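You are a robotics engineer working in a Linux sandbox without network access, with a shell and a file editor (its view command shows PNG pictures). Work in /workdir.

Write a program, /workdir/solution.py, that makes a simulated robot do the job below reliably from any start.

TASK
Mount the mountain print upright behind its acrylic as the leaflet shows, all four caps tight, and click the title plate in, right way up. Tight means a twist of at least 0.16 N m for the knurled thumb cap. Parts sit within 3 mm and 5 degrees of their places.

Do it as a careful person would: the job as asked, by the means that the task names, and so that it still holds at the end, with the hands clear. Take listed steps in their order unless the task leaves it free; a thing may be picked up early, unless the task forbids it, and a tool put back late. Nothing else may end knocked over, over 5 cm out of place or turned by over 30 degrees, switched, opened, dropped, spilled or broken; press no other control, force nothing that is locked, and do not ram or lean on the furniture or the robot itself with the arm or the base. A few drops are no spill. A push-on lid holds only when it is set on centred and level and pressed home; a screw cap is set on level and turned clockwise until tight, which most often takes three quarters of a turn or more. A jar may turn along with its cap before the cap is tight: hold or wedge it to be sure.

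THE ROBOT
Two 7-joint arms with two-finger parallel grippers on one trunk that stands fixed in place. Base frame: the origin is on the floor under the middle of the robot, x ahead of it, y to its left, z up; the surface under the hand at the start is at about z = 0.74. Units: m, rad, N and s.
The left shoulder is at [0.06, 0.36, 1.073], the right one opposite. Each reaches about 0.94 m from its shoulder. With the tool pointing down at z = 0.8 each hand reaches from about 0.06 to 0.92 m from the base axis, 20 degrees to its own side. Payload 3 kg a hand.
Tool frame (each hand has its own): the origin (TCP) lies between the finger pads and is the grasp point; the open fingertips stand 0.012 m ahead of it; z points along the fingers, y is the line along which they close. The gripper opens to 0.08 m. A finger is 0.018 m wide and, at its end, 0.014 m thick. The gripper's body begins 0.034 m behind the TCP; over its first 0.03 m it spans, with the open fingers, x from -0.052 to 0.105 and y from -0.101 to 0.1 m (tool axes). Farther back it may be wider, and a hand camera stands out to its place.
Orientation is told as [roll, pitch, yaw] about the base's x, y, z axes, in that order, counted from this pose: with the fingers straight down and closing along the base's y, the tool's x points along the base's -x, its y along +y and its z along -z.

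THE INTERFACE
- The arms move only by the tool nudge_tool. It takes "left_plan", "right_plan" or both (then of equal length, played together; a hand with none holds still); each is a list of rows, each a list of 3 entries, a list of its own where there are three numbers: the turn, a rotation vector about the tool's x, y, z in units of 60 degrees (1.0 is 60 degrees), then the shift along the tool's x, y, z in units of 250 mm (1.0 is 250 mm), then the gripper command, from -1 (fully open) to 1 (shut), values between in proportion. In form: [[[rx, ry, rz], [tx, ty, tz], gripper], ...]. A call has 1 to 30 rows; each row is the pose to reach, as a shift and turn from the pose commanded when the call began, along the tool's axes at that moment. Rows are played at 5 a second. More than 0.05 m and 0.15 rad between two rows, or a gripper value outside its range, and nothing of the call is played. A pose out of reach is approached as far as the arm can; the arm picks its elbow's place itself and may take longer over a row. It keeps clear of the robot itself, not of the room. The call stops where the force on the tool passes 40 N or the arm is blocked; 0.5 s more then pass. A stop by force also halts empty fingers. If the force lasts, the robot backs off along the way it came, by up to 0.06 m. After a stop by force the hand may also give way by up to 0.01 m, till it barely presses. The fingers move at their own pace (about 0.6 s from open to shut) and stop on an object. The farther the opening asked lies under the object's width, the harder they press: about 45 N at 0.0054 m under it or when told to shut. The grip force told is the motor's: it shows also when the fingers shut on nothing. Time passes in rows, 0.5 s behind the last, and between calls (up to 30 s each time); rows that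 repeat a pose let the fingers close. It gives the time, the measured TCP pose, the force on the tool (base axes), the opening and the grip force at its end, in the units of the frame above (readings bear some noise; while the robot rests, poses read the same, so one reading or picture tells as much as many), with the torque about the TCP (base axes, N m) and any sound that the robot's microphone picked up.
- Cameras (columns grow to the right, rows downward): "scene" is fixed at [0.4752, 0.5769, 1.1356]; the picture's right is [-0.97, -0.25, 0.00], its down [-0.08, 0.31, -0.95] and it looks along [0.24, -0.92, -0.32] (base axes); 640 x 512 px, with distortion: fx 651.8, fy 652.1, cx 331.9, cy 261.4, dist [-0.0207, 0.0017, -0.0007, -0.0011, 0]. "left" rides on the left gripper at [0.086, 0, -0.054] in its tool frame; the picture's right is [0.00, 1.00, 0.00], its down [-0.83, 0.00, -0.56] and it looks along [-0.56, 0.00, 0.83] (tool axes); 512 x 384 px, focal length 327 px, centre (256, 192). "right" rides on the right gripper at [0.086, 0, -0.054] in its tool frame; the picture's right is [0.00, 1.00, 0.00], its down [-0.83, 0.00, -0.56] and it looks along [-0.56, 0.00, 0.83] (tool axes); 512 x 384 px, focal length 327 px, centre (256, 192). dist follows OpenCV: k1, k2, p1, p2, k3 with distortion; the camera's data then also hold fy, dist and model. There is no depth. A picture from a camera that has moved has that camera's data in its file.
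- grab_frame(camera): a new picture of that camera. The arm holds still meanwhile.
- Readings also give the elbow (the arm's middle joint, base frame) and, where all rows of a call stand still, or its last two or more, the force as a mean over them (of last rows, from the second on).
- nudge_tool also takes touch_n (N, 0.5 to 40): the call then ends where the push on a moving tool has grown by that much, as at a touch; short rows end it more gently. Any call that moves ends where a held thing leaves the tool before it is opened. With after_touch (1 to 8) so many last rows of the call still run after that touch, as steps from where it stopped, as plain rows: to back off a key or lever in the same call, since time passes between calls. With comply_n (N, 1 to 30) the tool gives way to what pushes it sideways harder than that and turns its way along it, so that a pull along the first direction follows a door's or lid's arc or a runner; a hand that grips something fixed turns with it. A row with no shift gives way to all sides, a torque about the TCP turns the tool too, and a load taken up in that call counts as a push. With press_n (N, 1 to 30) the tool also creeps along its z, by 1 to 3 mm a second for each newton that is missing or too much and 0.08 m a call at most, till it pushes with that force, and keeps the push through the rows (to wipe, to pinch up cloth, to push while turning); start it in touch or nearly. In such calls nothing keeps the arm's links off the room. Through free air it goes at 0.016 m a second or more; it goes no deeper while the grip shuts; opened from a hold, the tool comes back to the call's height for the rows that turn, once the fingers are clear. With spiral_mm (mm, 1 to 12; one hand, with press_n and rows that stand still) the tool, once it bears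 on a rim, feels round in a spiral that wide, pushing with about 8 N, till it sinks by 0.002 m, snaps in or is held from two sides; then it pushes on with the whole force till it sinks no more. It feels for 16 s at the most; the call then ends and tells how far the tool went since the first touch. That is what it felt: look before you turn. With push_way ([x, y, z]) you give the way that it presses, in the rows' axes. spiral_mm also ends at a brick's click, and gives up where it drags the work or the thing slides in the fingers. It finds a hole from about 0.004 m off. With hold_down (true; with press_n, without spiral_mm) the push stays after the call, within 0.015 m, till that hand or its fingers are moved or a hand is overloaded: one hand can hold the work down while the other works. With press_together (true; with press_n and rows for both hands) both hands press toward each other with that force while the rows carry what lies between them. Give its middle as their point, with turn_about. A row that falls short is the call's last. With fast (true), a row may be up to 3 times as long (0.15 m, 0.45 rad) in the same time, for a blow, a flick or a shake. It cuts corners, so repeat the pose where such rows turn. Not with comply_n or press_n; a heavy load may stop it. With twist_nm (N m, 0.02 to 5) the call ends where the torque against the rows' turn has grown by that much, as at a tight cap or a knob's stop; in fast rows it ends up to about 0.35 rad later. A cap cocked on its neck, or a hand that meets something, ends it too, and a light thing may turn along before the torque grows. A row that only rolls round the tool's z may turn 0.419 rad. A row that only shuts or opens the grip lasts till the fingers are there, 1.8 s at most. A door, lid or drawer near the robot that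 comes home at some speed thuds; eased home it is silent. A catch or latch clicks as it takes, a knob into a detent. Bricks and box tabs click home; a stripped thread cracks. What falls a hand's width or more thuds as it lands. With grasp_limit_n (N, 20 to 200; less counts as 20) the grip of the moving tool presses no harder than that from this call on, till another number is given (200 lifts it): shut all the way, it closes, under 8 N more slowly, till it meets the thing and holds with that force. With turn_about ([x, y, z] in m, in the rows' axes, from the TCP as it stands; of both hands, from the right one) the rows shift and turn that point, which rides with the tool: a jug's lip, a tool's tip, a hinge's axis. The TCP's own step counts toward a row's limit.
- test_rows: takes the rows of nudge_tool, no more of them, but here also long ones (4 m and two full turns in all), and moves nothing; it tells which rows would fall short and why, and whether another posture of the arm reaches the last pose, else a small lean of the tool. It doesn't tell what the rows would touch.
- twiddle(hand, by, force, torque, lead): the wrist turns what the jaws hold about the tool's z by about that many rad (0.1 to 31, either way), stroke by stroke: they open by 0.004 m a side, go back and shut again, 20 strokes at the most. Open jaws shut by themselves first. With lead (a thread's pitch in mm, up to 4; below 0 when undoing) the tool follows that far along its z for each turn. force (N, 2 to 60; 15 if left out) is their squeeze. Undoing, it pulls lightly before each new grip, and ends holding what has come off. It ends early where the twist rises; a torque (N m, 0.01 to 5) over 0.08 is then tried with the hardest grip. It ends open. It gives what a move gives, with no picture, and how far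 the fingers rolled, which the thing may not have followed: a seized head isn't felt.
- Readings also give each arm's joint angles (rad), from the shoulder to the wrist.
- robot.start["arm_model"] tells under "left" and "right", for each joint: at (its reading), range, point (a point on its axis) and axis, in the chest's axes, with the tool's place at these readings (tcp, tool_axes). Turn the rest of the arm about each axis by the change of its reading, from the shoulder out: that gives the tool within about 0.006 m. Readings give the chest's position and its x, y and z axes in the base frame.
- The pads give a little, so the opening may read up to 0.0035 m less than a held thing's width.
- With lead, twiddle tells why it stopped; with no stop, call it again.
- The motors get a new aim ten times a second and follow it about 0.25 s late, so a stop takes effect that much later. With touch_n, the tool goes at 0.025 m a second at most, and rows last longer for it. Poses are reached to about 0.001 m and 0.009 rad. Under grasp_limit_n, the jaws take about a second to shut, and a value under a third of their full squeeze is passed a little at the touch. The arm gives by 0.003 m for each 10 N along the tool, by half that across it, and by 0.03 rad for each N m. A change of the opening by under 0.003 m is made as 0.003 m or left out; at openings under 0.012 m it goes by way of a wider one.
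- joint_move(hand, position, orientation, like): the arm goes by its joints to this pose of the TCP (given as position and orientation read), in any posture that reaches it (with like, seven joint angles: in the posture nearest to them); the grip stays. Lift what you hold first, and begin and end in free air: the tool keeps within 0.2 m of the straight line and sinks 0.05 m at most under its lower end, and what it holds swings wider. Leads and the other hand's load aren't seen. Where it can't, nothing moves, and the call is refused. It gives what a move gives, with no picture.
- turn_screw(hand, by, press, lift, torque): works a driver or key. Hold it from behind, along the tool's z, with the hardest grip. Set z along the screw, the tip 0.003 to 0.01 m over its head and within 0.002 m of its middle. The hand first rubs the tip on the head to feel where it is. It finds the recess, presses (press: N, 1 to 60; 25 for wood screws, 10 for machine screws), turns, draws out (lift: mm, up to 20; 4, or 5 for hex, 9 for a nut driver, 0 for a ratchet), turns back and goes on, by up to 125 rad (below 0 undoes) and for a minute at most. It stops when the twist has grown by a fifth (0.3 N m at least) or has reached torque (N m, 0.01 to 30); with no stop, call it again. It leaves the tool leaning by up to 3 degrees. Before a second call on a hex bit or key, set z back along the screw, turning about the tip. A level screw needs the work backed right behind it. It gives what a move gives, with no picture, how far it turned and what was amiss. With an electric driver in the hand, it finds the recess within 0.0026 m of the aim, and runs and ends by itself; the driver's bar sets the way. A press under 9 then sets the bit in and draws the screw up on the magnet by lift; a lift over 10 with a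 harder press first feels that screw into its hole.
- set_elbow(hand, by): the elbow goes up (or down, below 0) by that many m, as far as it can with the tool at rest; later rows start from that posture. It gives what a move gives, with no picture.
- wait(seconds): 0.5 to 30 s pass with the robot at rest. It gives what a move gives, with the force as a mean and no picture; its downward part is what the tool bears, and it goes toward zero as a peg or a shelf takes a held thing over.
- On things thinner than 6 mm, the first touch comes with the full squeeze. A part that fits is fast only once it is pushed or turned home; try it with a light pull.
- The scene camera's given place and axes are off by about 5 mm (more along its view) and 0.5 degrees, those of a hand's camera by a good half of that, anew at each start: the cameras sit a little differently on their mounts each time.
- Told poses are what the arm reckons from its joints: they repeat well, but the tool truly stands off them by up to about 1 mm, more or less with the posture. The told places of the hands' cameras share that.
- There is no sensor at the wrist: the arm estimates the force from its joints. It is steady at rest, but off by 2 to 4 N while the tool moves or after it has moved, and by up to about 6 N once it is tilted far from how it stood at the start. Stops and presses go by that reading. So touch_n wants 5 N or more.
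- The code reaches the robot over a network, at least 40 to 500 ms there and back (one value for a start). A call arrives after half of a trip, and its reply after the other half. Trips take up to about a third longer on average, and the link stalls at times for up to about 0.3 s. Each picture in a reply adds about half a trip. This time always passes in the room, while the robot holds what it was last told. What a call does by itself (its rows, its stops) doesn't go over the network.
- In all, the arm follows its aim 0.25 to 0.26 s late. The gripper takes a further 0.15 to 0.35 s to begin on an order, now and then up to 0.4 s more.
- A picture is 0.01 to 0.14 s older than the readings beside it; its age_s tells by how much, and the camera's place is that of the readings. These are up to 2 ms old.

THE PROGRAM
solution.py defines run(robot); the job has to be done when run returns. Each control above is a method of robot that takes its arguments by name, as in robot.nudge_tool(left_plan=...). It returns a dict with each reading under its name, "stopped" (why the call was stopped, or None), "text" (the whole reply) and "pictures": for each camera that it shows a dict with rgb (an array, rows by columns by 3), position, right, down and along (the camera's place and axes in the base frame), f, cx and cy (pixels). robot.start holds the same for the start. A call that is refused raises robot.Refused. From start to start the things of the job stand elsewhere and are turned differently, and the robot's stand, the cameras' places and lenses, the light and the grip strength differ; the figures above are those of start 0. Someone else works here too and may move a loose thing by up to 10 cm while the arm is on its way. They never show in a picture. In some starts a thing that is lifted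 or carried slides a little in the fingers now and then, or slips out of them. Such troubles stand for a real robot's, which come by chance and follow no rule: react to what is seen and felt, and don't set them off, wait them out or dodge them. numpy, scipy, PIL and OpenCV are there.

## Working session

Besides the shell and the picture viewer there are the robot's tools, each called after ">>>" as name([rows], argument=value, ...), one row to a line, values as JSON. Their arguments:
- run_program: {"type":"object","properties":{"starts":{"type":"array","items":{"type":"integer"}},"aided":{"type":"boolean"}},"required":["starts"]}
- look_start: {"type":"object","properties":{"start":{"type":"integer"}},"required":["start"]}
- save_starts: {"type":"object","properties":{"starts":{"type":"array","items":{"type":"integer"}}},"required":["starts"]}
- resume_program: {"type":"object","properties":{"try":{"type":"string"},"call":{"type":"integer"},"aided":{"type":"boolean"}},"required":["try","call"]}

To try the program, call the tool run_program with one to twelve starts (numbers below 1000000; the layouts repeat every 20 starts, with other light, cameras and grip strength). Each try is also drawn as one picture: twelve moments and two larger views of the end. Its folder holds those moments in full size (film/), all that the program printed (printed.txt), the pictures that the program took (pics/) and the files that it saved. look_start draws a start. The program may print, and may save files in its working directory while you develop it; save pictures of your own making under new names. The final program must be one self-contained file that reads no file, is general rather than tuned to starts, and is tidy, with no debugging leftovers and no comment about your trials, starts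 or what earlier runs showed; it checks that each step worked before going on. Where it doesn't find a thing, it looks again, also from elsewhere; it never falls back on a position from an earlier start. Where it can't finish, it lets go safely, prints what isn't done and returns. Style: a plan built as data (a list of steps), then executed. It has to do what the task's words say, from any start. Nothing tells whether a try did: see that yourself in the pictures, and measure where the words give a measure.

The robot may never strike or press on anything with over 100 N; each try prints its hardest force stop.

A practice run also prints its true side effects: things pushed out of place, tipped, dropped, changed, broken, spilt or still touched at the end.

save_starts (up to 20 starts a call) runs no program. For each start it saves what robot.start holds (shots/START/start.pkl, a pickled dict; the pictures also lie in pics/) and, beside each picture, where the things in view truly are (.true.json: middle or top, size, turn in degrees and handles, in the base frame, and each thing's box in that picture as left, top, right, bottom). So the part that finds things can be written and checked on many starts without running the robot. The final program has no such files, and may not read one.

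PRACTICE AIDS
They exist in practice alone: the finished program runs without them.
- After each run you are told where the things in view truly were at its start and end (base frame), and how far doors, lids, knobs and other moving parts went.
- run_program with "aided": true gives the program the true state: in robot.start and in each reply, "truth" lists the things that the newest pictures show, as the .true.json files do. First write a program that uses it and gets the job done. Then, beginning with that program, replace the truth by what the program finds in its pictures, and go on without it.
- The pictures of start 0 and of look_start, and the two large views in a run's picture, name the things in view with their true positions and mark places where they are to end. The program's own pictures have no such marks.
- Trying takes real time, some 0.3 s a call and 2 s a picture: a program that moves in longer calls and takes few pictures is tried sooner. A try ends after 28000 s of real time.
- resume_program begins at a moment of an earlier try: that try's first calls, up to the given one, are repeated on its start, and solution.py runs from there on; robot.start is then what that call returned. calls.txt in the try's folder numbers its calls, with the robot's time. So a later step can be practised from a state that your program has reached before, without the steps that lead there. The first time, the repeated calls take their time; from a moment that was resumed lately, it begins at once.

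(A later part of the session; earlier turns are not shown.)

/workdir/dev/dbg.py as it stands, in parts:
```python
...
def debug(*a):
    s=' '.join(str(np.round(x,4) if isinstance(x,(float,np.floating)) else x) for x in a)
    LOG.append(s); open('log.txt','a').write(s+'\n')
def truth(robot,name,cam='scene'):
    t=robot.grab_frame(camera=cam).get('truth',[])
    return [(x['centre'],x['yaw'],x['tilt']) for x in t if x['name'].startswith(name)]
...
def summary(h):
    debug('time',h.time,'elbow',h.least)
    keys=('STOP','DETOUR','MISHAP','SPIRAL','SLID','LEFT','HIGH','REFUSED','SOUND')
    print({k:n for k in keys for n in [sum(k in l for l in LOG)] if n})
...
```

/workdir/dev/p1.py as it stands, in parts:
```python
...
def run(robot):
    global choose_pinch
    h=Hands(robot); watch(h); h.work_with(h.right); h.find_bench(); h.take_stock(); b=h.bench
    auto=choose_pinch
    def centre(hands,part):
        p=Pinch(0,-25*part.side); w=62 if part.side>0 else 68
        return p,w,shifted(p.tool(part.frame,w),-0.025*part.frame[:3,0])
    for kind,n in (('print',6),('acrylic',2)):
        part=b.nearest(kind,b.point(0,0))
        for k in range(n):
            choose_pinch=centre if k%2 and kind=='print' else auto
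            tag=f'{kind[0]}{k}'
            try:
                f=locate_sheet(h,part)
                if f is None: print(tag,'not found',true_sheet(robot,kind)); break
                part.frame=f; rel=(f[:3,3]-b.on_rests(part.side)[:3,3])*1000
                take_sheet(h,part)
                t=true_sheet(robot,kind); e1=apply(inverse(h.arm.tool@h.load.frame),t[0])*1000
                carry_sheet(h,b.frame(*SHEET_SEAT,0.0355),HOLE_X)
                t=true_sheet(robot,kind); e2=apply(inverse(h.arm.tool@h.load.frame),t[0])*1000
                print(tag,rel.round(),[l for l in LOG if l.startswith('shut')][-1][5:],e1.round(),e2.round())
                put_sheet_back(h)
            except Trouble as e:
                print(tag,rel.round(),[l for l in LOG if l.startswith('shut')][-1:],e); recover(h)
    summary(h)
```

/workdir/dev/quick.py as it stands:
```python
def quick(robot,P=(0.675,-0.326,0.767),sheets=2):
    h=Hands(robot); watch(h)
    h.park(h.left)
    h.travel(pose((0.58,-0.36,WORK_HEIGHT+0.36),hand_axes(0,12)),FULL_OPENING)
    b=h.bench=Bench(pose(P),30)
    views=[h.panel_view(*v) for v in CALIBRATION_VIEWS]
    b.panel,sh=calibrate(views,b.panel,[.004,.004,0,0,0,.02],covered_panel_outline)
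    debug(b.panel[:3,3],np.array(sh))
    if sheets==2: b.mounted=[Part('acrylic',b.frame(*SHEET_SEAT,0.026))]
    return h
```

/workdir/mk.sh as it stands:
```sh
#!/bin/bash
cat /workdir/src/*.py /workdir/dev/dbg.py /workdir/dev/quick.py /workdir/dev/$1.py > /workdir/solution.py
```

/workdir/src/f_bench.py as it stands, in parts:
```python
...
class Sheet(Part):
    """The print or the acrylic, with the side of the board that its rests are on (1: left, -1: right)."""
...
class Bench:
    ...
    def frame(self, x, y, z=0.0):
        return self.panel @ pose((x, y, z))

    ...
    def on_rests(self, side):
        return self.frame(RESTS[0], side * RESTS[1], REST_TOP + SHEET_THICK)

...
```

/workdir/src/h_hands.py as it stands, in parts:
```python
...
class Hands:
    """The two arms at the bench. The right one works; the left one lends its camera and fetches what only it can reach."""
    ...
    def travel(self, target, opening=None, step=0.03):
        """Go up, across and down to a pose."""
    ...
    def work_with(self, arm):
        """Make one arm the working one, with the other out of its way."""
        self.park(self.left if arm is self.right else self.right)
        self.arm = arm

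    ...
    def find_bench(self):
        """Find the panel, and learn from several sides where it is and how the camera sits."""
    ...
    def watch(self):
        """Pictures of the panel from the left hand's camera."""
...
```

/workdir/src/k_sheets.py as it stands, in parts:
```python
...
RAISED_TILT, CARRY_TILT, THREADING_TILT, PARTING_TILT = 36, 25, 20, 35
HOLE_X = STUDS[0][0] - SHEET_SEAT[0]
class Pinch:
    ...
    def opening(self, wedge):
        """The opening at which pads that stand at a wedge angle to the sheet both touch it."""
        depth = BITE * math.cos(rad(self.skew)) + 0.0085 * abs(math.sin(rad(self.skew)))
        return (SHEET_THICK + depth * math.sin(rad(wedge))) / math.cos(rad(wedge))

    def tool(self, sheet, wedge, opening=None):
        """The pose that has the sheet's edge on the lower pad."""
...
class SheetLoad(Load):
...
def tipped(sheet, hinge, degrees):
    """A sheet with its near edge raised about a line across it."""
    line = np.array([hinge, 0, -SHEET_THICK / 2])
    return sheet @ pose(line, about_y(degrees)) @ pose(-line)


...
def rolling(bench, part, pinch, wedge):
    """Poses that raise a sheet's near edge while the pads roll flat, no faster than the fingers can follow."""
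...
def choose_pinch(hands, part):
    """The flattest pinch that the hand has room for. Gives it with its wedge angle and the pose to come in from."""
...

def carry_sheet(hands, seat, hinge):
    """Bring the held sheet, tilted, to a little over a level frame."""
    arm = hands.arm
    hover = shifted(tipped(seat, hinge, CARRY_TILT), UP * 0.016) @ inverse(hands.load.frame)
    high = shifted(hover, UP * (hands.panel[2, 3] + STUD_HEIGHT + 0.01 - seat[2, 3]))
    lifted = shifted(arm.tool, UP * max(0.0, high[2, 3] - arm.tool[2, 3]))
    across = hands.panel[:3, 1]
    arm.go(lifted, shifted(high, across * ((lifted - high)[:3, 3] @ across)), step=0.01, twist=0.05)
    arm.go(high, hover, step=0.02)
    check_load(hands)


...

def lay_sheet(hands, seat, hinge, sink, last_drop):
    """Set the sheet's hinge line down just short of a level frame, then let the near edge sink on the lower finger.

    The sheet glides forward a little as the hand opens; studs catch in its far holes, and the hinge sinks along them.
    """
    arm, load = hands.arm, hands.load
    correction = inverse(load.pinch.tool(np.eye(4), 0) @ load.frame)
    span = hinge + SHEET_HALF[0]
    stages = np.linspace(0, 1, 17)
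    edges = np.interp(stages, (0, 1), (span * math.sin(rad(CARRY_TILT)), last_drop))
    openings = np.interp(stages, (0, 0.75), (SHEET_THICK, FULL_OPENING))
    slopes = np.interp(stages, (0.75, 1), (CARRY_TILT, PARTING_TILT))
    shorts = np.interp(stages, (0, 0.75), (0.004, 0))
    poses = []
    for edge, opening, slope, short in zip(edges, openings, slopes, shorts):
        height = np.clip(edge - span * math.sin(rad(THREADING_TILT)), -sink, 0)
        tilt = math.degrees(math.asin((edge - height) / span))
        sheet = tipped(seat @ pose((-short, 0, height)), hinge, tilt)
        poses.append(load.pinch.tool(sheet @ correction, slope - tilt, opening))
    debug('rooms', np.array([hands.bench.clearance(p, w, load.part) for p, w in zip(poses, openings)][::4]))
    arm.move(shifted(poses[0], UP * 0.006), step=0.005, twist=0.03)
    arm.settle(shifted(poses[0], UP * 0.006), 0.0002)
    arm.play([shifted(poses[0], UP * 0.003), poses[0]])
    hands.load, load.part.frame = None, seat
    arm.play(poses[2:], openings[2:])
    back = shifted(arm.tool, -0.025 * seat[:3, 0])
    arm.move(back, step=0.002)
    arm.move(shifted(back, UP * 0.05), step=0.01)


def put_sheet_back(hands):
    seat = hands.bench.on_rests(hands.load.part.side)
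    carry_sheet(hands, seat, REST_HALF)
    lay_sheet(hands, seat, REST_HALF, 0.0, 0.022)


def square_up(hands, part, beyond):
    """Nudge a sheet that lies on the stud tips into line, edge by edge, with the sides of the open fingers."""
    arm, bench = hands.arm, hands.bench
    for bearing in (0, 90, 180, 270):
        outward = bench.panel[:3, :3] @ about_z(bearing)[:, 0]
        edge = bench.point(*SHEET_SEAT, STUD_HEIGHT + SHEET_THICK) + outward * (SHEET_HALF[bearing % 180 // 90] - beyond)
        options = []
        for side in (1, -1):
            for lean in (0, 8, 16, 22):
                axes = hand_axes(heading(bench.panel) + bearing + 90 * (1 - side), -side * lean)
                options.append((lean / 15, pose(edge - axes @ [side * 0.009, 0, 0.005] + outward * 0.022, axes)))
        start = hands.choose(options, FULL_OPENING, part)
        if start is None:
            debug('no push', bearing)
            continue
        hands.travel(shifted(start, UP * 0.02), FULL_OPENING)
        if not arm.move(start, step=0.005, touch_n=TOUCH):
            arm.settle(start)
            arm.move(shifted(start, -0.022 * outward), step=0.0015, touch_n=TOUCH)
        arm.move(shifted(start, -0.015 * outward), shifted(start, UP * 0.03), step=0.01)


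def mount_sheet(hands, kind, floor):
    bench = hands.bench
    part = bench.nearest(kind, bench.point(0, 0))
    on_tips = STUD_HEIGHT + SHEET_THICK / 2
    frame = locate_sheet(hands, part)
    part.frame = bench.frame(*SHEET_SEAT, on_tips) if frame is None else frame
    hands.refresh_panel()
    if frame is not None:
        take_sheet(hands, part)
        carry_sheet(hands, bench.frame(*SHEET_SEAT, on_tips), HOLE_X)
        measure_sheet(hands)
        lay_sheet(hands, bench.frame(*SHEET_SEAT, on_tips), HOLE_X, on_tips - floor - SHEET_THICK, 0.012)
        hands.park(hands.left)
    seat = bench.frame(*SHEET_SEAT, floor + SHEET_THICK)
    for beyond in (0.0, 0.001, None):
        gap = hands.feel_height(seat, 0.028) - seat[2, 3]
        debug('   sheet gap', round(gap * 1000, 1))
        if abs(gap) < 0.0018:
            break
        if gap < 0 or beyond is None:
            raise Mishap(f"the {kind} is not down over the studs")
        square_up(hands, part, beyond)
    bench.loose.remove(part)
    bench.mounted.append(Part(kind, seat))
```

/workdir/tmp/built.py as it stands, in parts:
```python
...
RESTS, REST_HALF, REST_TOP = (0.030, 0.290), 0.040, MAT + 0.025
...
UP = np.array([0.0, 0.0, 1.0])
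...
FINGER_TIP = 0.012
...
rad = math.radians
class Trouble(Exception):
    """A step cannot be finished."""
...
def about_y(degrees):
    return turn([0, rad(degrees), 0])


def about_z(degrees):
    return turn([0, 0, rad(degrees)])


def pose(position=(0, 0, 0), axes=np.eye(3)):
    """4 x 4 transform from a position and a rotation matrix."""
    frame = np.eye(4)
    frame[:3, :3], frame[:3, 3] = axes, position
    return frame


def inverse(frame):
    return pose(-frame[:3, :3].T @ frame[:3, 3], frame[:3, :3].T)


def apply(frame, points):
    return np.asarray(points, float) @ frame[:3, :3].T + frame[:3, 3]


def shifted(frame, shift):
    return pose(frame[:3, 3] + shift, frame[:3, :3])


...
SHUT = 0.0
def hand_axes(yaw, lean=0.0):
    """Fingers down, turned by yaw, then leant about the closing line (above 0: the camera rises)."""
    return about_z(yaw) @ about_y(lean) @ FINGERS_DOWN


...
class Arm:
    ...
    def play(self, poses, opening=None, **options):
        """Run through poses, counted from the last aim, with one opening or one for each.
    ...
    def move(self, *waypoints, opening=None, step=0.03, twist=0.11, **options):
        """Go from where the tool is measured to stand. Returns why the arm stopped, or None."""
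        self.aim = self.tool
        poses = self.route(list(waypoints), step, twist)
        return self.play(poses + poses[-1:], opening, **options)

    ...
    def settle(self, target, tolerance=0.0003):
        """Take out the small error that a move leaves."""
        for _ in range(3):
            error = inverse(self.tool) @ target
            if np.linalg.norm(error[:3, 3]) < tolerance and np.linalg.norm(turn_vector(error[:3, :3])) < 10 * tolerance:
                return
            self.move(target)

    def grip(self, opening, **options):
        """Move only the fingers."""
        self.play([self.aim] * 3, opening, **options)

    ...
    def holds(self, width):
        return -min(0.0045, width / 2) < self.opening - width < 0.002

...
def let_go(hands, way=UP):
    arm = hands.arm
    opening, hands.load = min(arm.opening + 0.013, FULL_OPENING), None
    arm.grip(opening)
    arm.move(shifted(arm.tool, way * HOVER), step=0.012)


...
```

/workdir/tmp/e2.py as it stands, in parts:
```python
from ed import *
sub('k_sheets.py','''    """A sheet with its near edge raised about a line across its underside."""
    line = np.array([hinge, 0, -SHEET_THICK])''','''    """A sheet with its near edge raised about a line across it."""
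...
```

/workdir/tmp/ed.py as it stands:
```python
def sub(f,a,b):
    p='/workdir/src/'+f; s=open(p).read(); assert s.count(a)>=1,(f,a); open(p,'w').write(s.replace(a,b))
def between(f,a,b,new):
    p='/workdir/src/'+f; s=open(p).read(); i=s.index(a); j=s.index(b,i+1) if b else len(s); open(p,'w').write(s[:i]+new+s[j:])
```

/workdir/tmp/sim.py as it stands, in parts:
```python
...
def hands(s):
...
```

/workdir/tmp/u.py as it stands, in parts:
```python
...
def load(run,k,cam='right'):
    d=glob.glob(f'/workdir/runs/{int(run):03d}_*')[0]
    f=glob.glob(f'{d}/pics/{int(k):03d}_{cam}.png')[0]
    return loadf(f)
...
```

>>> run_program(starts=[0,20,12,32], aided=true)

```text
start 0: the program ran to its end; ended at 522 s after 243 calls; force stops 0; side effects: none; picture: runs/032_start0/film.png
truly, at the start (base frame, m): spacer barrel middle [0.741, -0.169, 0.759], turned -26.0 degrees; spacer barrel middle [0.663, -0.078, 0.759], turned 93.0 degrees; spacer barrel middle [0.709, 0.099, 0.759], turned -94.0 degrees; spacer barrel middle [0.77, 0.069, 0.759], turned 142.0 degrees; mountain print middle [0.805, -0.037, 0.775], turned -90.0 degrees; acrylic cover middle [0.805, -0.617, 0.775], turned -90.0 degrees; knurled thumb cap middle [0.645, -0.527, 0.755], turned -90.0 degrees; knurled thumb cap middle [0.629, -0.576, 0.755], turned 91.0 degrees; knurled thumb cap middle [0.645, -0.647, 0.755], turned -90.0 degrees; knurled thumb cap middle [0.645, -0.707, 0.755], turned -90.0 degrees; title plate middle [0.604, -0.377, 0.752], turned 1.0 degrees
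truly, at the end (base frame, m): spacer barrel middle [0.741, -0.169, 0.759], turned -26.0 degrees; spacer barrel middle [0.663, -0.078, 0.759], turned 93.0 degrees; spacer barrel middle [0.709, 0.099, 0.759], turned -94.0 degrees; spacer barrel middle [0.77, 0.069, 0.759], turned 142.0 degrees; mountain print middle [0.893, -0.032, 0.763], turned -94.0 degrees; acrylic cover middle [0.822, -0.619, 0.775], turned -87.0 degrees; knurled thumb cap middle [0.645, -0.527, 0.755], turned -90.0 degrees; knurled thumb cap middle [0.629, -0.576, 0.755], turned 91.0 degrees; knurled thumb cap middle [0.635, -0.651, 0.755], turned -90.0 degrees; knurled thumb cap middle [0.645, -0.707, 0.755], turned -90.0 degrees; title plate middle [0.604, -0.377, 0.752], turned 1.0 degrees; studded oak panel middle [0.775, -0.327, 0.775], turned -90.0 degrees; standoff job board middle [0.755, -0.327, 0.757], turned -90.0 degrees
p0 [ 1. -0.  0.] 62 -0.02 -25 0.0302 0.0353 [ 0.  1. -1.] [ 6. -3. -2.]
p1 [17. -3.  0.] ['shut 62 0 -25 0.0291 0.0353'] the print slipped out of the fingers
p2 [35. -3.  0.] 62 0 -25 0.0273 0.0353 [-1.  2. -0.] [ 0.  2. -1.]
p3 [15.  2.  0.] ['shut 62 0 -25 0.0271 0.0353'] the print slipped out of the fingers
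p4 [32.  3.  0.] 62 0 -25 0.0288 0.0353 [0. 1. 0.] [ 0.  1. -1.]
p5 [16.  2.  0.] ['shut 62 0 -25 0.0299 0.0353'] the print slipped out of the fingers
a0 [0. 0. 0.] 66 0.02 25 0.0347 0.0419 [ 1. -1. -1.] [ 2. -1. -1.]
a1 [14. -2.  0.] 66 -0.02 25 0.034 0.0419 [ 1. -2. -0.] [ 1. -1. -1.]
{'DETOUR': 1}

start 20: the program ran to its end; ended at 571 s after 279 calls; force stops 1, the hardest at 40 N; side effects: none; picture: runs/032_start20/film.png
truly, at the start (base frame, m): spacer barrel middle [0.741, -0.169, 0.759], turned -26.0 degrees; spacer barrel middle [0.663, -0.078, 0.759], turned 93.0 degrees; spacer barrel middle [0.709, 0.099, 0.759], turned -94.0 degrees; spacer barrel middle [0.77, 0.069, 0.759], turned 142.0 degrees; mountain print middle [0.805, -0.037, 0.775], turned -90.0 degrees; acrylic cover middle [0.805, -0.617, 0.775], turned -90.0 degrees; knurled thumb cap middle [0.645, -0.527, 0.755], turned -90.0 degrees; knurled thumb cap middle [0.629, -0.576, 0.755], turned 91.0 degrees; knurled thumb cap middle [0.645, -0.647, 0.755], turned -90.0 degrees; knurled thumb cap middle [0.645, -0.707, 0.755], turned -90.0 degrees; title plate middle [0.604, -0.378, 0.752], turned 1.0 degrees; standoff job board middle [0.755, -0.327, 0.757], turned -90.0 degrees; studded oak panel middle [0.775, -0.327, 0.775], turned -90.0 degrees
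truly, at the end (base frame, m): spacer barrel middle [0.741, -0.169, 0.759], turned -26.0 degrees; spacer barrel middle [0.663, -0.078, 0.759], turned 93.0 degrees; spacer barrel middle [0.709, 0.099, 0.759], turned -94.0 degrees; spacer barrel middle [0.77, 0.069, 0.759], turned 142.0 degrees; mountain print middle [0.819, -0.036, 0.775], turned -89.0 degrees; acrylic cover middle [0.813, -0.617, 0.775], turned -91.0 degrees; knurled thumb cap middle [0.645, -0.527, 0.755], turned -90.0 degrees; knurled thumb cap middle [0.629, -0.576, 0.755], turned 91.0 degrees; knurled thumb cap middle [0.637, -0.651, 0.755], turned -90.0 degrees; knurled thumb cap middle [0.645, -0.707, 0.755], turned -90.0 degrees; title plate middle [0.604, -0.378, 0.752], turned 1.0 degrees; studded oak panel middle [0.775, -0.327, 0.775], turned -90.0 degrees; standoff job board middle [0.755, -0.327, 0.757], turned -90.0 degrees; leaflet middle [1.049, -0.297, 0.873], turned -92.0 degrees
p0 [ 0. -0.  0.] 62 -0.02 -25 0.0312 0.0353 [ 0. -1. -2.] [-0. -2. -2.]
p1 [17. -1.  0.] 62 0 -25 0.0301 0.0353 [-1.  0. -2.] [-2.  1. -2.]
p2 [13.  1.  0.] 62 -0.02 -25 0.0279 0.0353 [ 1. -0. -2.] [ 1. -0. -2.]
p3 [16.  1.  0.] 62 0 -25 0.0309 0.0353 [-1. -0. -1.] [-2. -0. -2.]
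p4 [13.  1.  0.] 62 -0.02 -25 0.0302 0.0353 [-0.  1. -2.] [-1.  1. -2.]
p5 [17.  1.  0.] 62 0 -25 0.0304 0.0353 [-0.  0. -2.] [-1.  0. -2.]
a0 [ 1. -0.  0.] 66 0.02 25 0.0349 0.0419 [ 0. -2. -2.] [ 0. -1. -2.]
a1 [ 9. -0.  0.] 62 0.02 25 0.0306 0.0353 [-1. -1. -2.] [-1. -1. -2.]
{'STOP': 1, 'DETOUR': 1}

start 12: the program ran to its end; ended at 608 s after 266 calls; force stops 0; side effects: none; picture: runs/032_start12/film.png
truly, at the start (base frame, m): spacer barrel middle [0.713, 0.005, 0.759], turned -63.0 degrees; spacer barrel middle [0.683, -0.181, 0.759], turned 97.0 degrees; spacer barrel middle [0.752, 0.119, 0.748], turned -177.0 degrees; spacer barrel middle [0.634, 0.065, 0.759], turned -162.0 degrees; mountain print middle [0.805, -0.037, 0.775], turned -90.0 degrees; acrylic cover middle [0.805, -0.617, 0.775], turned -90.0 degrees; knurled thumb cap middle [0.639, -0.513, 0.755], turned 161.0 degrees; knurled thumb cap middle [0.645, -0.587, 0.755], turned -90.0 degrees; knurled thumb cap middle [0.639, -0.633, 0.755], turned -60.0 degrees; knurled thumb cap middle [0.645, -0.707, 0.755], turned -90.0 degrees; title plate middle [0.62, -0.327, 0.759], turned -90.0 degrees
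truly, at the end (base frame, m): spacer barrel middle [0.713, 0.005, 0.759], turned -63.0 degrees; spacer barrel middle [0.683, -0.181, 0.759], turned 97.0 degrees; spacer barrel middle [0.752, 0.119, 0.748], turned -177.0 degrees; spacer barrel middle [0.634, 0.065, 0.759], turned -162.0 degrees; mountain print middle [0.822, -0.036, 0.775], turned -90.0 degrees; acrylic cover middle [0.824, -0.617, 0.775], turned -88.0 degrees; knurled thumb cap middle [0.639, -0.513, 0.755], turned 161.0 degrees; knurled thumb cap middle [0.645, -0.587, 0.755], turned -90.0 degrees; knurled thumb cap middle [0.639, -0.633, 0.755], turned -60.0 degrees; knurled thumb cap middle [0.645, -0.707, 0.755], turned -90.0 degrees; title plate middle [0.62, -0.327, 0.759], turned -90.0 degrees; studded oak panel middle [0.775, -0.327, 0.775], turned -90.0 degrees; standoff job board middle [0.755, -0.327, 0.757], turned -90.0 degrees; leaflet middle [1.048, -0.352, 0.873], turned -89.0 degrees
p0 [ 2. -1.  0.] ['shut 62 -0.02 -25 0.0292 0.0353'] the print slipped out of the fingers
p1 [22.  0.  0.] 62 0 -25 0.0278 0.0353 [2. 0. 0.] [ 2. -0. -1.]
p2 [22.  1.  0.] 62 -0.02 -25 0.0275 0.0353 [ 3. -1.  0.] [ 2. -1. -1.]
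p3 [18.  0.  0.] 62 0 -25 0.0289 0.0353 [ 1.  0. -0.] [ 1.  0. -1.]
p4 [22.  1.  0.] 62 -0.02 -25 0.0297 0.0353 [ 1. -1. -1.] [ 0. -1. -1.]
p5 [19.  1.  0.] 62 0 -25 0.0275 0.0353 [ 2. -1.  0.] [ 2. -2. -1.]
a0 [-1. -0.  0.] 64 -0.02 25 0.0308 0.0384 [ 2. -1. -1.] [ 3. -1. -1.]
a1 [14. -0.  0.] 64 -0.02 25 0.0278 0.0384 [ 2. -1. -0.] [ 3. -1. -1.]
{'DETOUR': 1}

start 32: the program ran to its end; ended at 554 s after 262 calls; force stops 0; side effects: none; picture: runs/032_start32/film.png
truly, at the start (base frame, m): spacer barrel middle [0.713, 0.005, 0.759], turned -63.0 degrees; spacer barrel middle [0.683, -0.181, 0.759], turned 97.0 degrees; spacer barrel middle [0.752, 0.119, 0.748], turned -177.0 degrees; spacer barrel middle [0.634, 0.065, 0.759], turned -162.0 degrees; mountain print middle [0.805, -0.037, 0.775], turned -90.0 degrees; acrylic cover middle [0.805, -0.617, 0.775], turned -90.0 degrees; knurled thumb cap middle [0.639, -0.513, 0.755], turned 161.0 degrees; knurled thumb cap middle [0.645, -0.587, 0.755], turned -90.0 degrees; knurled thumb cap middle [0.639, -0.633, 0.755], turned -60.0 degrees; knurled thumb cap middle [0.645, -0.707, 0.755], turned -90.0 degrees; title plate middle [0.62, -0.327, 0.759], turned -90.0 degrees; standoff job board middle [0.755, -0.327, 0.757], turned -90.0 degrees; studded oak panel middle [0.775, -0.327, 0.775], turned -90.0 degrees
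truly, at the end (base frame, m): spacer barrel middle [0.713, 0.005, 0.759], turned -63.0 degrees; spacer barrel middle [0.683, -0.181, 0.759], turned 97.0 degrees; spacer barrel middle [0.752, 0.119, 0.748], turned -177.0 degrees; spacer barrel middle [0.634, 0.065, 0.759], turned -162.0 degrees; mountain print middle [0.816, -0.036, 0.775], turned -89.0 degrees; acrylic cover middle [0.82, -0.617, 0.775], turned -92.0 degrees; knurled thumb cap middle [0.639, -0.513, 0.755], turned 161.0 degrees; knurled thumb cap middle [0.645, -0.587, 0.755], turned -90.0 degrees; knurled thumb cap middle [0.635, -0.633, 0.755], turned -60.0 degrees; knurled thumb cap middle [0.645, -0.707, 0.755], turned -90.0 degrees; title plate middle [0.62, -0.327, 0.759], turned -90.0 degrees; studded oak panel middle [0.775, -0.327, 0.775], turned -90.0 degrees; standoff job board middle [0.755, -0.327, 0.757], turned -90.0 degrees; leaflet middle [1.048, -0.353, 0.873], turned -89.0 degrees
p0 [1. 0. 0.] ['shut 62 -0.02 -25 0.0302 0.0353'] the print slipped out of the fingers
p1 [17.  2.  0.] 62 0 -25 0.0283 0.0353 [ 1.  1. -3.] [ 1.  2. -3.]
p2 [14.  1.  0.] 62 -0.02 -25 0.0291 0.0353 [ 0.  1. -2.] [ 0.  0. -3.]
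p3 [13. -0.  0.] 62 0 -25 0.0299 0.0353 [ 0.  2. -2.] [ 1.  1. -3.]
p4 [19.  2.  0.] 62 -0.02 -25 0.0291 0.0353 [ 0.  1. -3.] [ 1.  1. -3.]
p5 [12.  0.  0.] 62 0 -25 0.0299 0.0353 [ 1.  1. -3.] [ 0.  1. -3.]
a0 [-0. -0.  0.] 64 -0.02 25 0.0312 0.0384 [ 3. -1. -3.] [ 2. -2. -3.]
a1 [18. -3.  0.] 64 0 25 0.0304 0.0384 [ 1.  0. -3.] [ 1. -1. -3.]
{'DETOUR': 1}
```

```bash
cd /workdir && for s in 0 20 12; do echo == $s; grep -E "rooms|STOP|level|DETOUR" runs/032_start$s/log.txt | cut -c1-250 | tr '\n' ';'; echo; done; sed -n 40,75p runs/032_start12/calls.txt | tr '\n' ';'
```

```text
== 0
DETOUR 2 0.04;level sheet 0.97;rooms [-0.008 -0.003  0.002  0.006  0.006];level sheet 0.97;level sheet 0.94;rooms [-0.008 -0.003  0.002  0.006  0.008];level sheet 0.95;level sheet 0.96;rooms [-0.008 -0.003  0.002  0.006  0.008];level sheet 0.95;level sheet 0.82;rooms [-0.011 -0.006 -0.001  0.005  0.008];level sheet 0.81;rooms [-0.009 -0.005  0.     0.006  0.007];
== 20
DETOUR 2 0.04;level sheet 0.9;rooms [-0.008 -0.003  0.002  0.006  0.005];level sheet 0.93;rooms [-0.008 -0.003  0.002  0.006  0.008];level sheet 0.92;rooms [-0.008 -0.003  0.002  0.006  0.005];level sheet 0.92;rooms [-0.008 -0.003  0.002  0.006  0.008];level sheet 0.96;rooms [-0.008 -0.003  0.002  0.006  0.005];level sheet 0.92;rooms [-0.008 -0.003  0.002  0.006  0.008];level sheet 0.92;rooms [-0.011 -0.006 -0.001  0.005  0.007];STOP 497.7 right stopped in row 1 (right hand): the force on the tool passed its limit at 40 N (the readings are from after the stop); the commande [ 0.738 -0.596  0.828] ['put_sheet_back', 'lay_sheet', 'settle', 'move', 'play'];level sheet 0.93;rooms [-0.011 -0.006 -0.001  0.005  0.007];
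== 12
DETOUR 2 0.04;level sheet 0.96;level sheet 0.94;rooms [-0.008 -0.003  0.002  0.006  0.008];level sheet 0.95;rooms [-0.008 -0.003  0.002  0.006  0.008];level sheet 0.95;rooms [-0.008 -0.003  0.002  0.006  0.008];level sheet 0.81;rooms [-0.008 -0.003  0.002  0.006  0.008];level sheet 0.95;rooms [-0.008 -0.003  0.002  0.006  0.008];level sheet 0.86;rooms [-0.008 -0.004  0.001  0.006  0.008];level sheet 0.78;rooms [-0.008 -0.004  0.001  0.006  0.008];
40 71.5 s nudge_tool;41 71.9 s grab_frame;42 74.2 s joint_move;43 76.2 s nudge_tool;44 76.6 s grab_frame;45 78.6 s joint_move;46 79.9 s nudge_tool;47 80.2 s grab_frame;48 84.7 s joint_move;49 85.9 s nudge_tool;50 86.3 s grab_frame;51 90.0 s joint_move;52 91.7 s nudge_tool;53 93.3 s nudge_tool;54 94.5 s nudge_tool;55 95.7 s nudge_tool;56 97.0 s nudge_tool;57 99.0 s nudge_tool;58 105.2 s nudge_tool;59 112.0 s nudge_tool;60 117.9 s nudge_tool;61 119.3 s nudge_tool;62 121.0 s nudge_tool;63 122.6 s nudge_tool;64 123.9 s nudge_tool;65 126.8 s joint_move;66 128.5 s nudge_tool;67 128.9 s grab_frame;68 131.7 s joint_move;69 133.4 s nudge_tool;70 135.0 s nudge_tool;71 136.3 s nudge_tool;72 137.6 s nudge_tool;73 138.8 s nudge_tool;74 140.8 s nudge_tool;75 147.1 s nudge_tool;
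```

View /workdir/runs/032_start0/film.png

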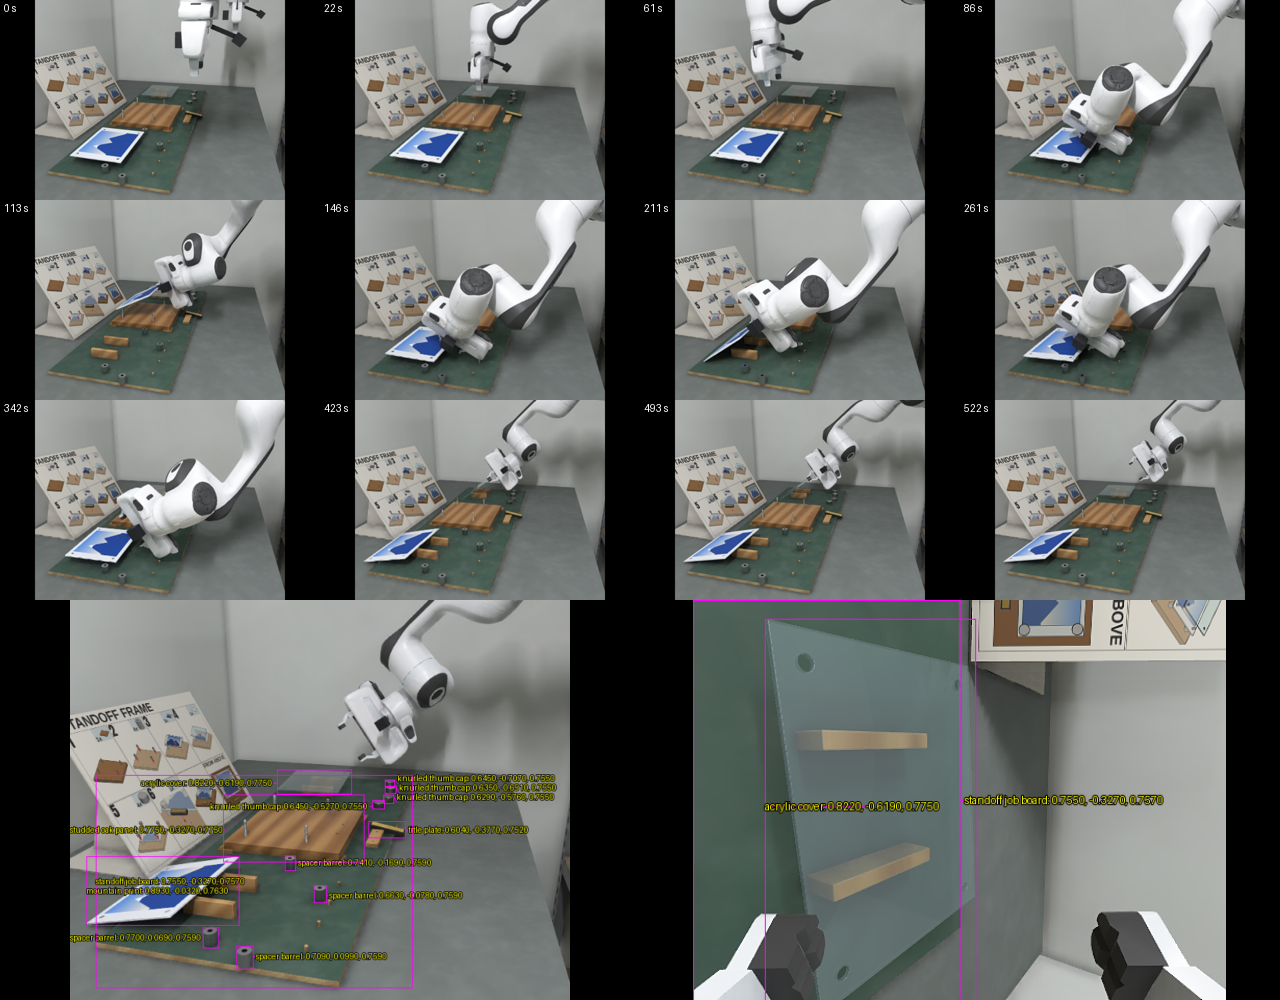

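```bash
cd /workdir && export PYTHONPATH=$PYTHONPATH:tmp && cat > tmp/e3.py <<'EOF'
from ed import *
sub('k_sheets.py','def carry_sheet(hands, seat, hinge):','def carry_sheet(hands, seat, hinge, tilt):')
sub('k_sheets.py','tipped(seat, hinge, CARRY_TILT)','tipped(seat, hinge, tilt)')
sub('k_sheets.py','def lay_sheet(hands, seat, hinge, sink, last_drop):','def lay_sheet(hands, seat, hinge, first_tilt, sink, last_drop):')
sub('k_sheets.py','span * math.sin(rad(CARRY_TILT))','span * math.sin(rad(first_tilt))')
sub('k_sheets.py','(CARRY_TILT, PARTING_TILT))','(first_tilt, PARTING_TILT))')
sub('k_sheets.py','on_tips), HOLE_X)','on_tips), HOLE_X, CARRY_TILT)')
sub('k_sheets.py','on_tips), HOLE_X, on_tips','on_tips), HOLE_X, CARRY_TILT, on_tips')
between('k_sheets.py','def put_sheet_back','def square_up','''def put_sheet_back(hands):
    glide = 0.018
    seat = hands.bench.on_rests(hands.load.part.side) @ pose((-glide, 0, 0))
    carry_sheet(hands, seat, REST_HALF + glide, PARTING_TILT)
    lay_sheet(hands, seat, REST_HALF + glide, PARTING_TILT, 0.0, 0.024)


''')
EOF
python3 tmp/e3.py; sed -i 's/0.0355),HOLE_X)/0.0355),HOLE_X,25)/; s/(("print",6),("acrylic",2))/XX/' dev/p1.py; sed -i "s/(('print',6),('acrylic',2))/(('print',4),('acrylic',2))/" dev/p1.py; ./mk.sh p1
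```

```text
(no output)
```

>>> run_program(starts=[12,52,39], aided=true)

```text
start 12: the program ran to its end; ended at 475 s after 207 calls; force stops 0; side effects: none; picture: runs/033_start12/film.png
truly, at the start (base frame, m): spacer barrel middle [0.713, 0.005, 0.759], turned -63.0 degrees; spacer barrel middle [0.683, -0.181, 0.759], turned 97.0 degrees; spacer barrel middle [0.752, 0.119, 0.748], turned -177.0 degrees; spacer barrel middle [0.634, 0.065, 0.759], turned -162.0 degrees; mountain print middle [0.805, -0.037, 0.775], turned -90.0 degrees; acrylic cover middle [0.805, -0.617, 0.775], turned -90.0 degrees; knurled thumb cap middle [0.639, -0.513, 0.755], turned 161.0 degrees; knurled thumb cap middle [0.645, -0.587, 0.755], turned -90.0 degrees; knurled thumb cap middle [0.639, -0.633, 0.755], turned -60.0 degrees; knurled thumb cap middle [0.645, -0.707, 0.755], turned -90.0 degrees; title plate middle [0.62, -0.327, 0.759], turned -90.0 degrees
truly, at the end (base frame, m): spacer barrel middle [0.713, 0.005, 0.759], turned -63.0 degrees; spacer barrel middle [0.683, -0.181, 0.759], turned 97.0 degrees; spacer barrel middle [0.752, 0.119, 0.748], turned -177.0 degrees; spacer barrel middle [0.634, 0.065, 0.759], turned -162.0 degrees; mountain print middle [0.812, -0.035, 0.775], turned -89.0 degrees; acrylic cover middle [0.815, -0.618, 0.775], turned -90.0 degrees; knurled thumb cap middle [0.639, -0.513, 0.755], turned 161.0 degrees; knurled thumb cap middle [0.645, -0.587, 0.755], turned -90.0 degrees; knurled thumb cap middle [0.639, -0.633, 0.755], turned -60.0 degrees; knurled thumb cap middle [0.645, -0.707, 0.755], turned -90.0 degrees; title plate middle [0.62, -0.327, 0.759], turned -90.0 degrees; studded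 oak panel middle [0.775, -0.327, 0.775], turned -90.0 degrees; standoff job board middle [0.755, -0.327, 0.757], turned -90.0 degrees; leaflet middle [1.048, -0.352, 0.873], turned -89.0 degrees
p0 [ 3. -1.  0.] 62 -0.02 -25 0.0302 0.0353 [ 2. -0. -0.] [ 1. -0. -1.]
p1 [10.  1.  0.] 62 0 -25 0.0281 0.0353 [7. 1. 1.] [ 7.  0. -2.]
p2 [11.  2.  0.] 62 -0.02 -25 0.0294 0.0353 [ 2. -0. -0.] [ 2.  0. -1.]
p3 [9. 1. 0.] 62 0 -25 0.0305 0.0353 [ 2.  1. -0.] [ 1.  1. -1.]
a0 [-2. -0.  0.] ['shut 64 -0.02 25 0.0313 0.0384'] the acrylic slipped out of the fingers
a1 [15. -0.  0.] 64 -0.02 25 0.0292 0.0384 [ 1. -2. -0.] [ 2. -2. -0.]
{'DETOUR': 1}

start 52: the program ran to its end; ended at 493 s after 195 calls; force stops 0; side effects: none; picture: runs/033_start52/film.png
truly, at the start (base frame, m): spacer barrel middle [0.713, 0.005, 0.759], turned -63.0 degrees; spacer barrel middle [0.683, -0.181, 0.759], turned 97.0 degrees; spacer barrel middle [0.752, 0.119, 0.748], turned -177.0 degrees; spacer barrel middle [0.634, 0.065, 0.759], turned -162.0 degrees; mountain print middle [0.805, -0.037, 0.775], turned -90.0 degrees; acrylic cover middle [0.805, -0.617, 0.775], turned -90.0 degrees; knurled thumb cap middle [0.639, -0.513, 0.755], turned 161.0 degrees; knurled thumb cap middle [0.645, -0.587, 0.755], turned -90.0 degrees; knurled thumb cap middle [0.639, -0.633, 0.755], turned -60.0 degrees; knurled thumb cap middle [0.645, -0.707, 0.755], turned -90.0 degrees; title plate middle [0.62, -0.327, 0.759], turned -90.0 degrees
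truly, at the end (base frame, m): spacer barrel middle [0.713, 0.005, 0.759], turned -63.0 degrees; spacer barrel middle [0.683, -0.181, 0.759], turned 97.0 degrees; spacer barrel middle [0.752, 0.119, 0.748], turned -177.0 degrees; spacer barrel middle [0.634, 0.065, 0.759], turned -162.0 degrees; mountain print middle [0.833, -0.036, 0.775], turned -89.0 degrees; acrylic cover middle [0.811, -0.619, 0.775], turned -89.0 degrees; knurled thumb cap middle [0.639, -0.513, 0.755], turned 161.0 degrees; knurled thumb cap middle [0.645, -0.587, 0.755], turned -90.0 degrees; knurled thumb cap middle [0.639, -0.633, 0.755], turned -60.0 degrees; knurled thumb cap middle [0.645, -0.707, 0.755], turned -90.0 degrees; title plate middle [0.62, -0.327, 0.759], turned -90.0 degrees; studded oak panel middle [0.775, -0.327, 0.775], turned -90.0 degrees; standoff job board middle [0.755, -0.327, 0.757], turned -90.0 degrees; leaflet middle [1.048, -0.352, 0.873], turned -89.0 degrees
p0 [-1. -0.  0.] ['shut 62 -0.02 -25 0.031 0.0353'] the print slipped out of the fingers
p1 [15.  2.  0.] 62 0 -25 0.028 0.0353 [ 2. -1. -1.] [ 3. -0. -2.]
p2 [15. -1.  0.] 62 -0.02 -25 0.028 0.0353 [ 7. -0.  0.] [ 6.  0. -2.]
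p3 [11.  1.  0.] ['shut 62 0 -25 0.0285 0.0353'] the print slipped out of the fingers
a0 [1. 0. 0.] 64 -0.02 25 0.0307 0.0384 [ 3. -2. -1.] [ 3. -2. -2.]
a1 [ 9. -2.  0.] 64 -0.02 25 0.0312 0.0384 [ 2. -2. -1.] [ 2. -2. -2.]
{'DETOUR': 2}

start 39: the program ran to its end; ended at 426 s after 209 calls; force stops 0; side effects: none; picture: runs/033_start39/film.png
truly, at the start (base frame, m): spacer barrel middle [0.755, 0.087, 0.759], turned -158.0 degrees; spacer barrel middle [0.624, 0.019, 0.759], turned 88.0 degrees; spacer barrel middle [0.628, 0.067, 0.759], turned -124.0 degrees; spacer barrel middle [0.758, -0.15, 0.759], turned -52.0 degrees; mountain print middle [0.805, -0.037, 0.775], turned -90.0 degrees; acrylic cover middle [0.805, -0.617, 0.775], turned -90.0 degrees; knurled thumb cap middle [0.645, -0.527, 0.755], turned -90.0 degrees; knurled thumb cap middle [0.645, -0.587, 0.755], turned -90.0 degrees; knurled thumb cap middle [0.645, -0.647, 0.755], turned -90.0 degrees; knurled thumb cap middle [0.645, -0.707, 0.755], turned -90.0 degrees; title plate middle [0.62, -0.327, 0.759], turned -90.0 degrees; standoff job board middle [0.755, -0.327, 0.757], turned -90.0 degrees; studded oak panel middle [0.775, -0.327, 0.775], turned -90.0 degrees
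truly, at the end (base frame, m): spacer barrel middle [0.755, 0.087, 0.759], turned -158.0 degrees; spacer barrel middle [0.624, 0.019, 0.759], turned 88.0 degrees; spacer barrel middle [0.628, 0.067, 0.759], turned -124.0 degrees; spacer barrel middle [0.758, -0.15, 0.759], turned -52.0 degrees; mountain print middle [0.818, -0.038, 0.775], turned -89.0 degrees; acrylic cover middle [0.811, -0.617, 0.775], turned -92.0 degrees; knurled thumb cap middle [0.645, -0.527, 0.755], turned -90.0 degrees; knurled thumb cap middle [0.645, -0.587, 0.755], turned -90.0 degrees; knurled thumb cap middle [0.645, -0.647, 0.755], turned -90.0 degrees; knurled thumb cap middle [0.645, -0.707, 0.755], turned -90.0 degrees; title plate middle [0.62, -0.327, 0.759], turned -90.0 degrees; studded oak panel middle [0.775, -0.327, 0.775], turned -90.0 degrees; standoff job board middle [0.755, -0.327, 0.757], turned -90.0 degrees
p0 [-0. -0.  0.] 62 -0.02 -25 0.0297 0.0353 [ 1.  1. -3.] [ 1.  2. -3.]
p1 [5. 0. 0.] ['shut 62 0 -25 0.0294 0.0353'] the print slipped out of the fingers
p2 [24.  0.  0.] 64 0 -25 0.0306 0.0384 [-0.  1. -3.] [-0.  1. -3.]
p3 [16. -0.  0.] 62 0 -25 0.0291 0.0353 [ 0.  0. -3.] [ 1.  1. -3.]
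a0 [ 1. -0.  0.] 66 0.02 25 0.033 0.0419 [ 2.  1. -3.] [ 1.  1. -3.]
a1 [3. 1. 0.] 64 0.02 25 0.0312 0.0384 [ 1. -1. -2.] [ 0. -1. -4.]
{'DETOUR': 2}
```

```bash
cd /workdir && cat > dev/p2.py <<'EOF'
def true_sheet(robot,kind):
    for cam in ('scene','right'):
        t=truth(robot,{'print':'mount','acrylic':'acry'}[kind],cam)
        if t: return t[0]
def cycle(h,robot,part,variant):
    arm,b=h.arm,h.bench
    t=true_sheet(robot,part.kind)
    part.frame=pose(np.array(t[0])*[1,1,0]+[0,0,0.777],about_z(t[1]+90)@about_y(t[2]))
    off=(part.frame[0,3]-b.on_rests(1)[0,3])*1000
    if t[2]>1: raise Trouble('fell')
    pinch,wedge,before=choose_pinch(h,part)
    h.travel(shifted(before,UP*0.03),pinch.opening(wedge)+0.010)
    arm.move(before,step=0.01); arm.settle(before)
    arm.move(pinch.tool(part.frame,wedge),step=0.005,touch_n=10)
    try: note=variant(h,part,pinch,wedge)
    except Mishap as e: note='left'
    arm.grip(SHUT,grasp_limit_n=200)
    h.load=SheetLoad(part,pinch); ok=arm.holds(0.003)
    t=true_sheet(robot,part.kind); e=apply(inverse(arm.tool@h.load.frame),t[0])*1000
    debug(variant.__name__,round(off),wedge,'OK %.0f'%e[0] if ok else 'LOST',note)
    if ok:
        glide=0.028; seat=b.on_rests(1)@pose((-glide,0,0))
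        carry_sheet(h,seat,REST_HALF+glide,PARTING_TILT); lay_sheet(h,seat,REST_HALF+glide,PARTING_TILT,0.0,0.024)
    else:
        let_go(h,-arm.tool[:3,2])
        t=true_sheet(robot,part.kind); back=t[0][0]-b.on_rests(1)[0,3]
        tips=pose((b.on_rests(1)[0,3]-0.005,t[0][1],0.777+FINGER_TIP),hand_axes(0,-12))
        h.travel(shifted(tips,UP*0.012),SHUT); arm.move(shifted(tips,-UP*0.005),step=0.002,touch_n=6)
        arm.play([shifted(arm.aim,[-back*k/10,0,0]) for k in range(1,11)],press_n=6,push_way=(arm.tool[:3,:3].T@-UP).tolist())
        arm.move(shifted(arm.tool,UP*0.03))
    return ok,e[0]
def chopped(h,part,pinch,wedge):
    arm=h.arm; arm.grip(SHUT,grasp_limit_n=20); P=rolling(h.bench,part,pinch,wedge); out=[round(arm.opening*1000,1)]
    try:
        for i in range(0,35,3):
            arm.play(P[i:i+3]); out.append(round(arm.opening*1000,1))
        arm.play(P[36:])
    except Mishap: out.append('left')
    return out
def run(robot):
    h=Hands(robot); watch(h); h.work_with(h.right); h.find_bench(); b=h.bench
    part=Sheet('print',b.on_rests(1),1); b.loose.append(part); R={}
    for k in range(N):
        v=VARIANTS[k%len(VARIANTS)]
        try: ok,e=cycle(h,robot,part,v)
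        except Trouble as e: print(k,e); break
        R.setdefault(v.__name__,[]).append(round(e) if ok else 'X')
    for k,v in R.items(): print(k,*v)
    summary(h)
N=24; VARIANTS=[chopped]
EOF
./mk.sh p2
```

```text
(no output)
```

>>> run_program(starts=[52], aided=true)

```text
start 52: the program ran to its end; ended at 1776 s after 807 calls; force stops 1, the hardest at 40 N; side effects: none; picture: runs/034_start52/film.png
truly, at the start (base frame, m): spacer barrel middle [0.713, 0.005, 0.759], turned -63.0 degrees; spacer barrel middle [0.683, -0.181, 0.759], turned 97.0 degrees; spacer barrel middle [0.752, 0.119, 0.748], turned -177.0 degrees; spacer barrel middle [0.634, 0.065, 0.759], turned -162.0 degrees; mountain print middle [0.805, -0.037, 0.775], turned -90.0 degrees; acrylic cover middle [0.805, -0.617, 0.775], turned -90.0 degrees; knurled thumb cap middle [0.639, -0.513, 0.755], turned 161.0 degrees; knurled thumb cap middle [0.645, -0.587, 0.755], turned -90.0 degrees; knurled thumb cap middle [0.639, -0.633, 0.755], turned -60.0 degrees; knurled thumb cap middle [0.645, -0.707, 0.755], turned -90.0 degrees; title plate middle [0.62, -0.327, 0.759], turned -90.0 degrees
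truly, at the end (base frame, m): spacer barrel middle [0.714, 0.005, 0.759], turned -63.0 degrees; spacer barrel middle [0.683, -0.18, 0.759], turned 97.0 degrees; spacer barrel middle [0.752, 0.119, 0.748], turned -177.0 degrees; spacer barrel middle [0.634, 0.066, 0.759], turned -162.0 degrees; mountain print middle [0.803, -0.035, 0.775], turned -89.0 degrees; acrylic cover middle [0.805, -0.616, 0.775], turned -90.0 degrees; knurled thumb cap middle [0.639, -0.512, 0.755], turned 161.0 degrees; knurled thumb cap middle [0.645, -0.586, 0.755], turned -90.0 degrees; knurled thumb cap middle [0.639, -0.632, 0.755], turned -60.0 degrees; knurled thumb cap middle [0.645, -0.706, 0.755], turned -90.0 degrees; title plate middle [0.62, -0.326, 0.759], turned -90.0 degrees; studded oak panel middle [0.775, -0.326, 0.775], turned -90.0 degrees; standoff job board middle [0.755, -0.326, 0.757], turned -90.0 degrees
chopped 4 5 3 2 2 3 X 3 X X X 3 X X 3 X X 2 5 5 3 4 2 2
{'STOP': 9, 'DETOUR': 1}
```

```bash
cd /workdir; grep chopped runs/034_start52/log.txt | tr -d ',[]'
```

```text
chopped 0 62 OK 4 30.5 29.5 27.8 26.2 24.5 23.0 21.5 18.5 16.5 15.0 13.5 12.0 10.7
chopped -2 62 OK 5 29.7 28.5 27.0 24.5 23.0 22.0 20.5 18.0 16.0 14.3 12.5 11.0 9.7
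chopped 4 62 OK 3 29.3 28.8 26.2 25.0 23.2 21.7 20.3 18.0 16.5 15.0 13.5 12.3 10.7
chopped 2 62 OK 2 29.3 29.0 26.2 25.0 23.5 22.0 20.3 18.5 16.5 15.2 14.0 12.5 11.0
chopped 5 62 OK 2 29.5 28.3 26.5 25.0 23.8 21.7 19.5 18.0 16.5 14.5 13.0 11.8 10.3
chopped 0 62 OK 3 29.0 28.8 26.2 24.0 22.5 21.0 19.8 18.0 16.5 15.2 14.0 12.3 10.7
STOP 557.8 right stopped in row 3 (right hand): the held thing left the tool; the commanded pose is now the measured one  0.745 -0.058  0.796 '<module>' 'run' 'cycle' 'chopped' 'play'
chopped 4 62 LOST 29.0 27.8 26.2 24.8 23.5 22.0 20.5 17.7 'left'
chopped 26 62 OK 3 26.7 25.7 24.3 22.7 21.5 20.3 19.5 17.0 15.5 14.3 13.0 11.8 10.3
STOP 696.2 right stopped in row 3 (right hand): the held thing left the tool; the commanded pose is now the measured one  0.74  -0.055  0.796 '<module>' 'run' 'cycle' 'chopped' 'play'
chopped 0 62 LOST 30.2 30.0 28.5 26.0 24.8 23.2 21.5 12.5 'left'
STOP 753.4 right stopped in row 3 (right hand): the held thing left the tool; the commanded pose is now the measured one  0.744 -0.057  0.792 '<module>' 'run' 'cycle' 'chopped' 'play'
chopped 2 62 LOST 30.0 29.7 28.0 26.0 24.5 23.2 21.5 'left'
STOP 810.9 right stopped in row 3 (right hand): the held thing left the tool; the commanded pose is now the measured one  0.744 -0.058  0.794 '<module>' 'run' 'cycle' 'chopped' 'play'
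chopped 2 62 LOST 29.7 29.3 26.7 25.5 24.0 22.5 21.0 'left'
chopped 2 62 OK 3 28.8 27.5 26.0 24.0 22.5 21.0 19.5 18.0 16.3 15.0 13.5 12.3 10.7
STOP 947.8 right stopped in row 3 (right hand): the held thing left the tool; the commanded pose is now the measured one  0.738 -0.056  0.794 '<module>' 'run' 'cycle' 'chopped' 'play'
chopped -3 62 LOST 28.0 28.0 25.3 23.5 22.5 21.0 19.8 'left'
STOP 1007.8 right stopped in row 3 (right hand): the held thing left the tool; the commanded pose is now the measured one  0.745 -0.054  0.795 '<module>' 'run' 'cycle' 'chopped' 'play'
chopped 3 62 LOST 30.5 30.2 27.8 26.2 24.5 23.0 18.2 12.0 'left'
chopped 1 62 OK 3 29.3 29.0 26.0 25.0 23.5 22.0 20.3 17.7 16.5 15.0 13.5 12.0 10.7
STOP 1144.5 right stopped in row 3 (right hand): the held thing left the tool; the commanded pose is now the measured one  0.739 -0.056  0.793 '<module>' 'run' 'cycle' 'chopped' 'play'
chopped -3 62 LOST 30.7 30.2 27.5 26.0 24.5 23.2 21.5 'left'
STOP 1201.7 right stopped in row 3 (right hand): the held thing left the tool; the commanded pose is now the measured one  0.744 -0.057  0.793 '<module>' 'run' 'cycle' 'chopped' 'play'
chopped 1 62 LOST 29.3 28.3 26.7 25.3 24.0 22.5 21.0 'left'
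chopped 2 62 OK 2 30.2 29.0 27.8 26.2 24.8 23.2 21.0 19.2 17.0 15.5 14.3 12.7 11.5
chopped 0 62 OK 5 29.3 29.0 26.7 25.0 23.5 22.2 21.0 18.0 15.5 14.0 12.7 11.2 10.0
chopped -1 62 OK 5 30.5 29.0 26.7 25.0 23.5 22.2 21.0 18.0 16.0 14.3 12.7 11.5 10.0
chopped 0 62 OK 3 29.0 28.5 25.3 23.8 22.2 21.0 19.8 18.0 16.5 15.2 14.0 12.5 11.0
chopped -4 62 OK 4 29.7 28.5 26.7 25.5 23.8 22.0 20.0 18.5 17.0 14.5 13.2 12.0 10.5
chopped -2 62 OK 2 31.0 29.7 27.0 25.5 23.8 22.5 21.0 18.5 17.3 15.8 14.3 13.0 11.2
chopped 2 62 OK 2 28.8 28.5 26.2 25.0 23.2 22.0 19.5 17.7 16.8 15.2 14.0 12.5 11.0
```

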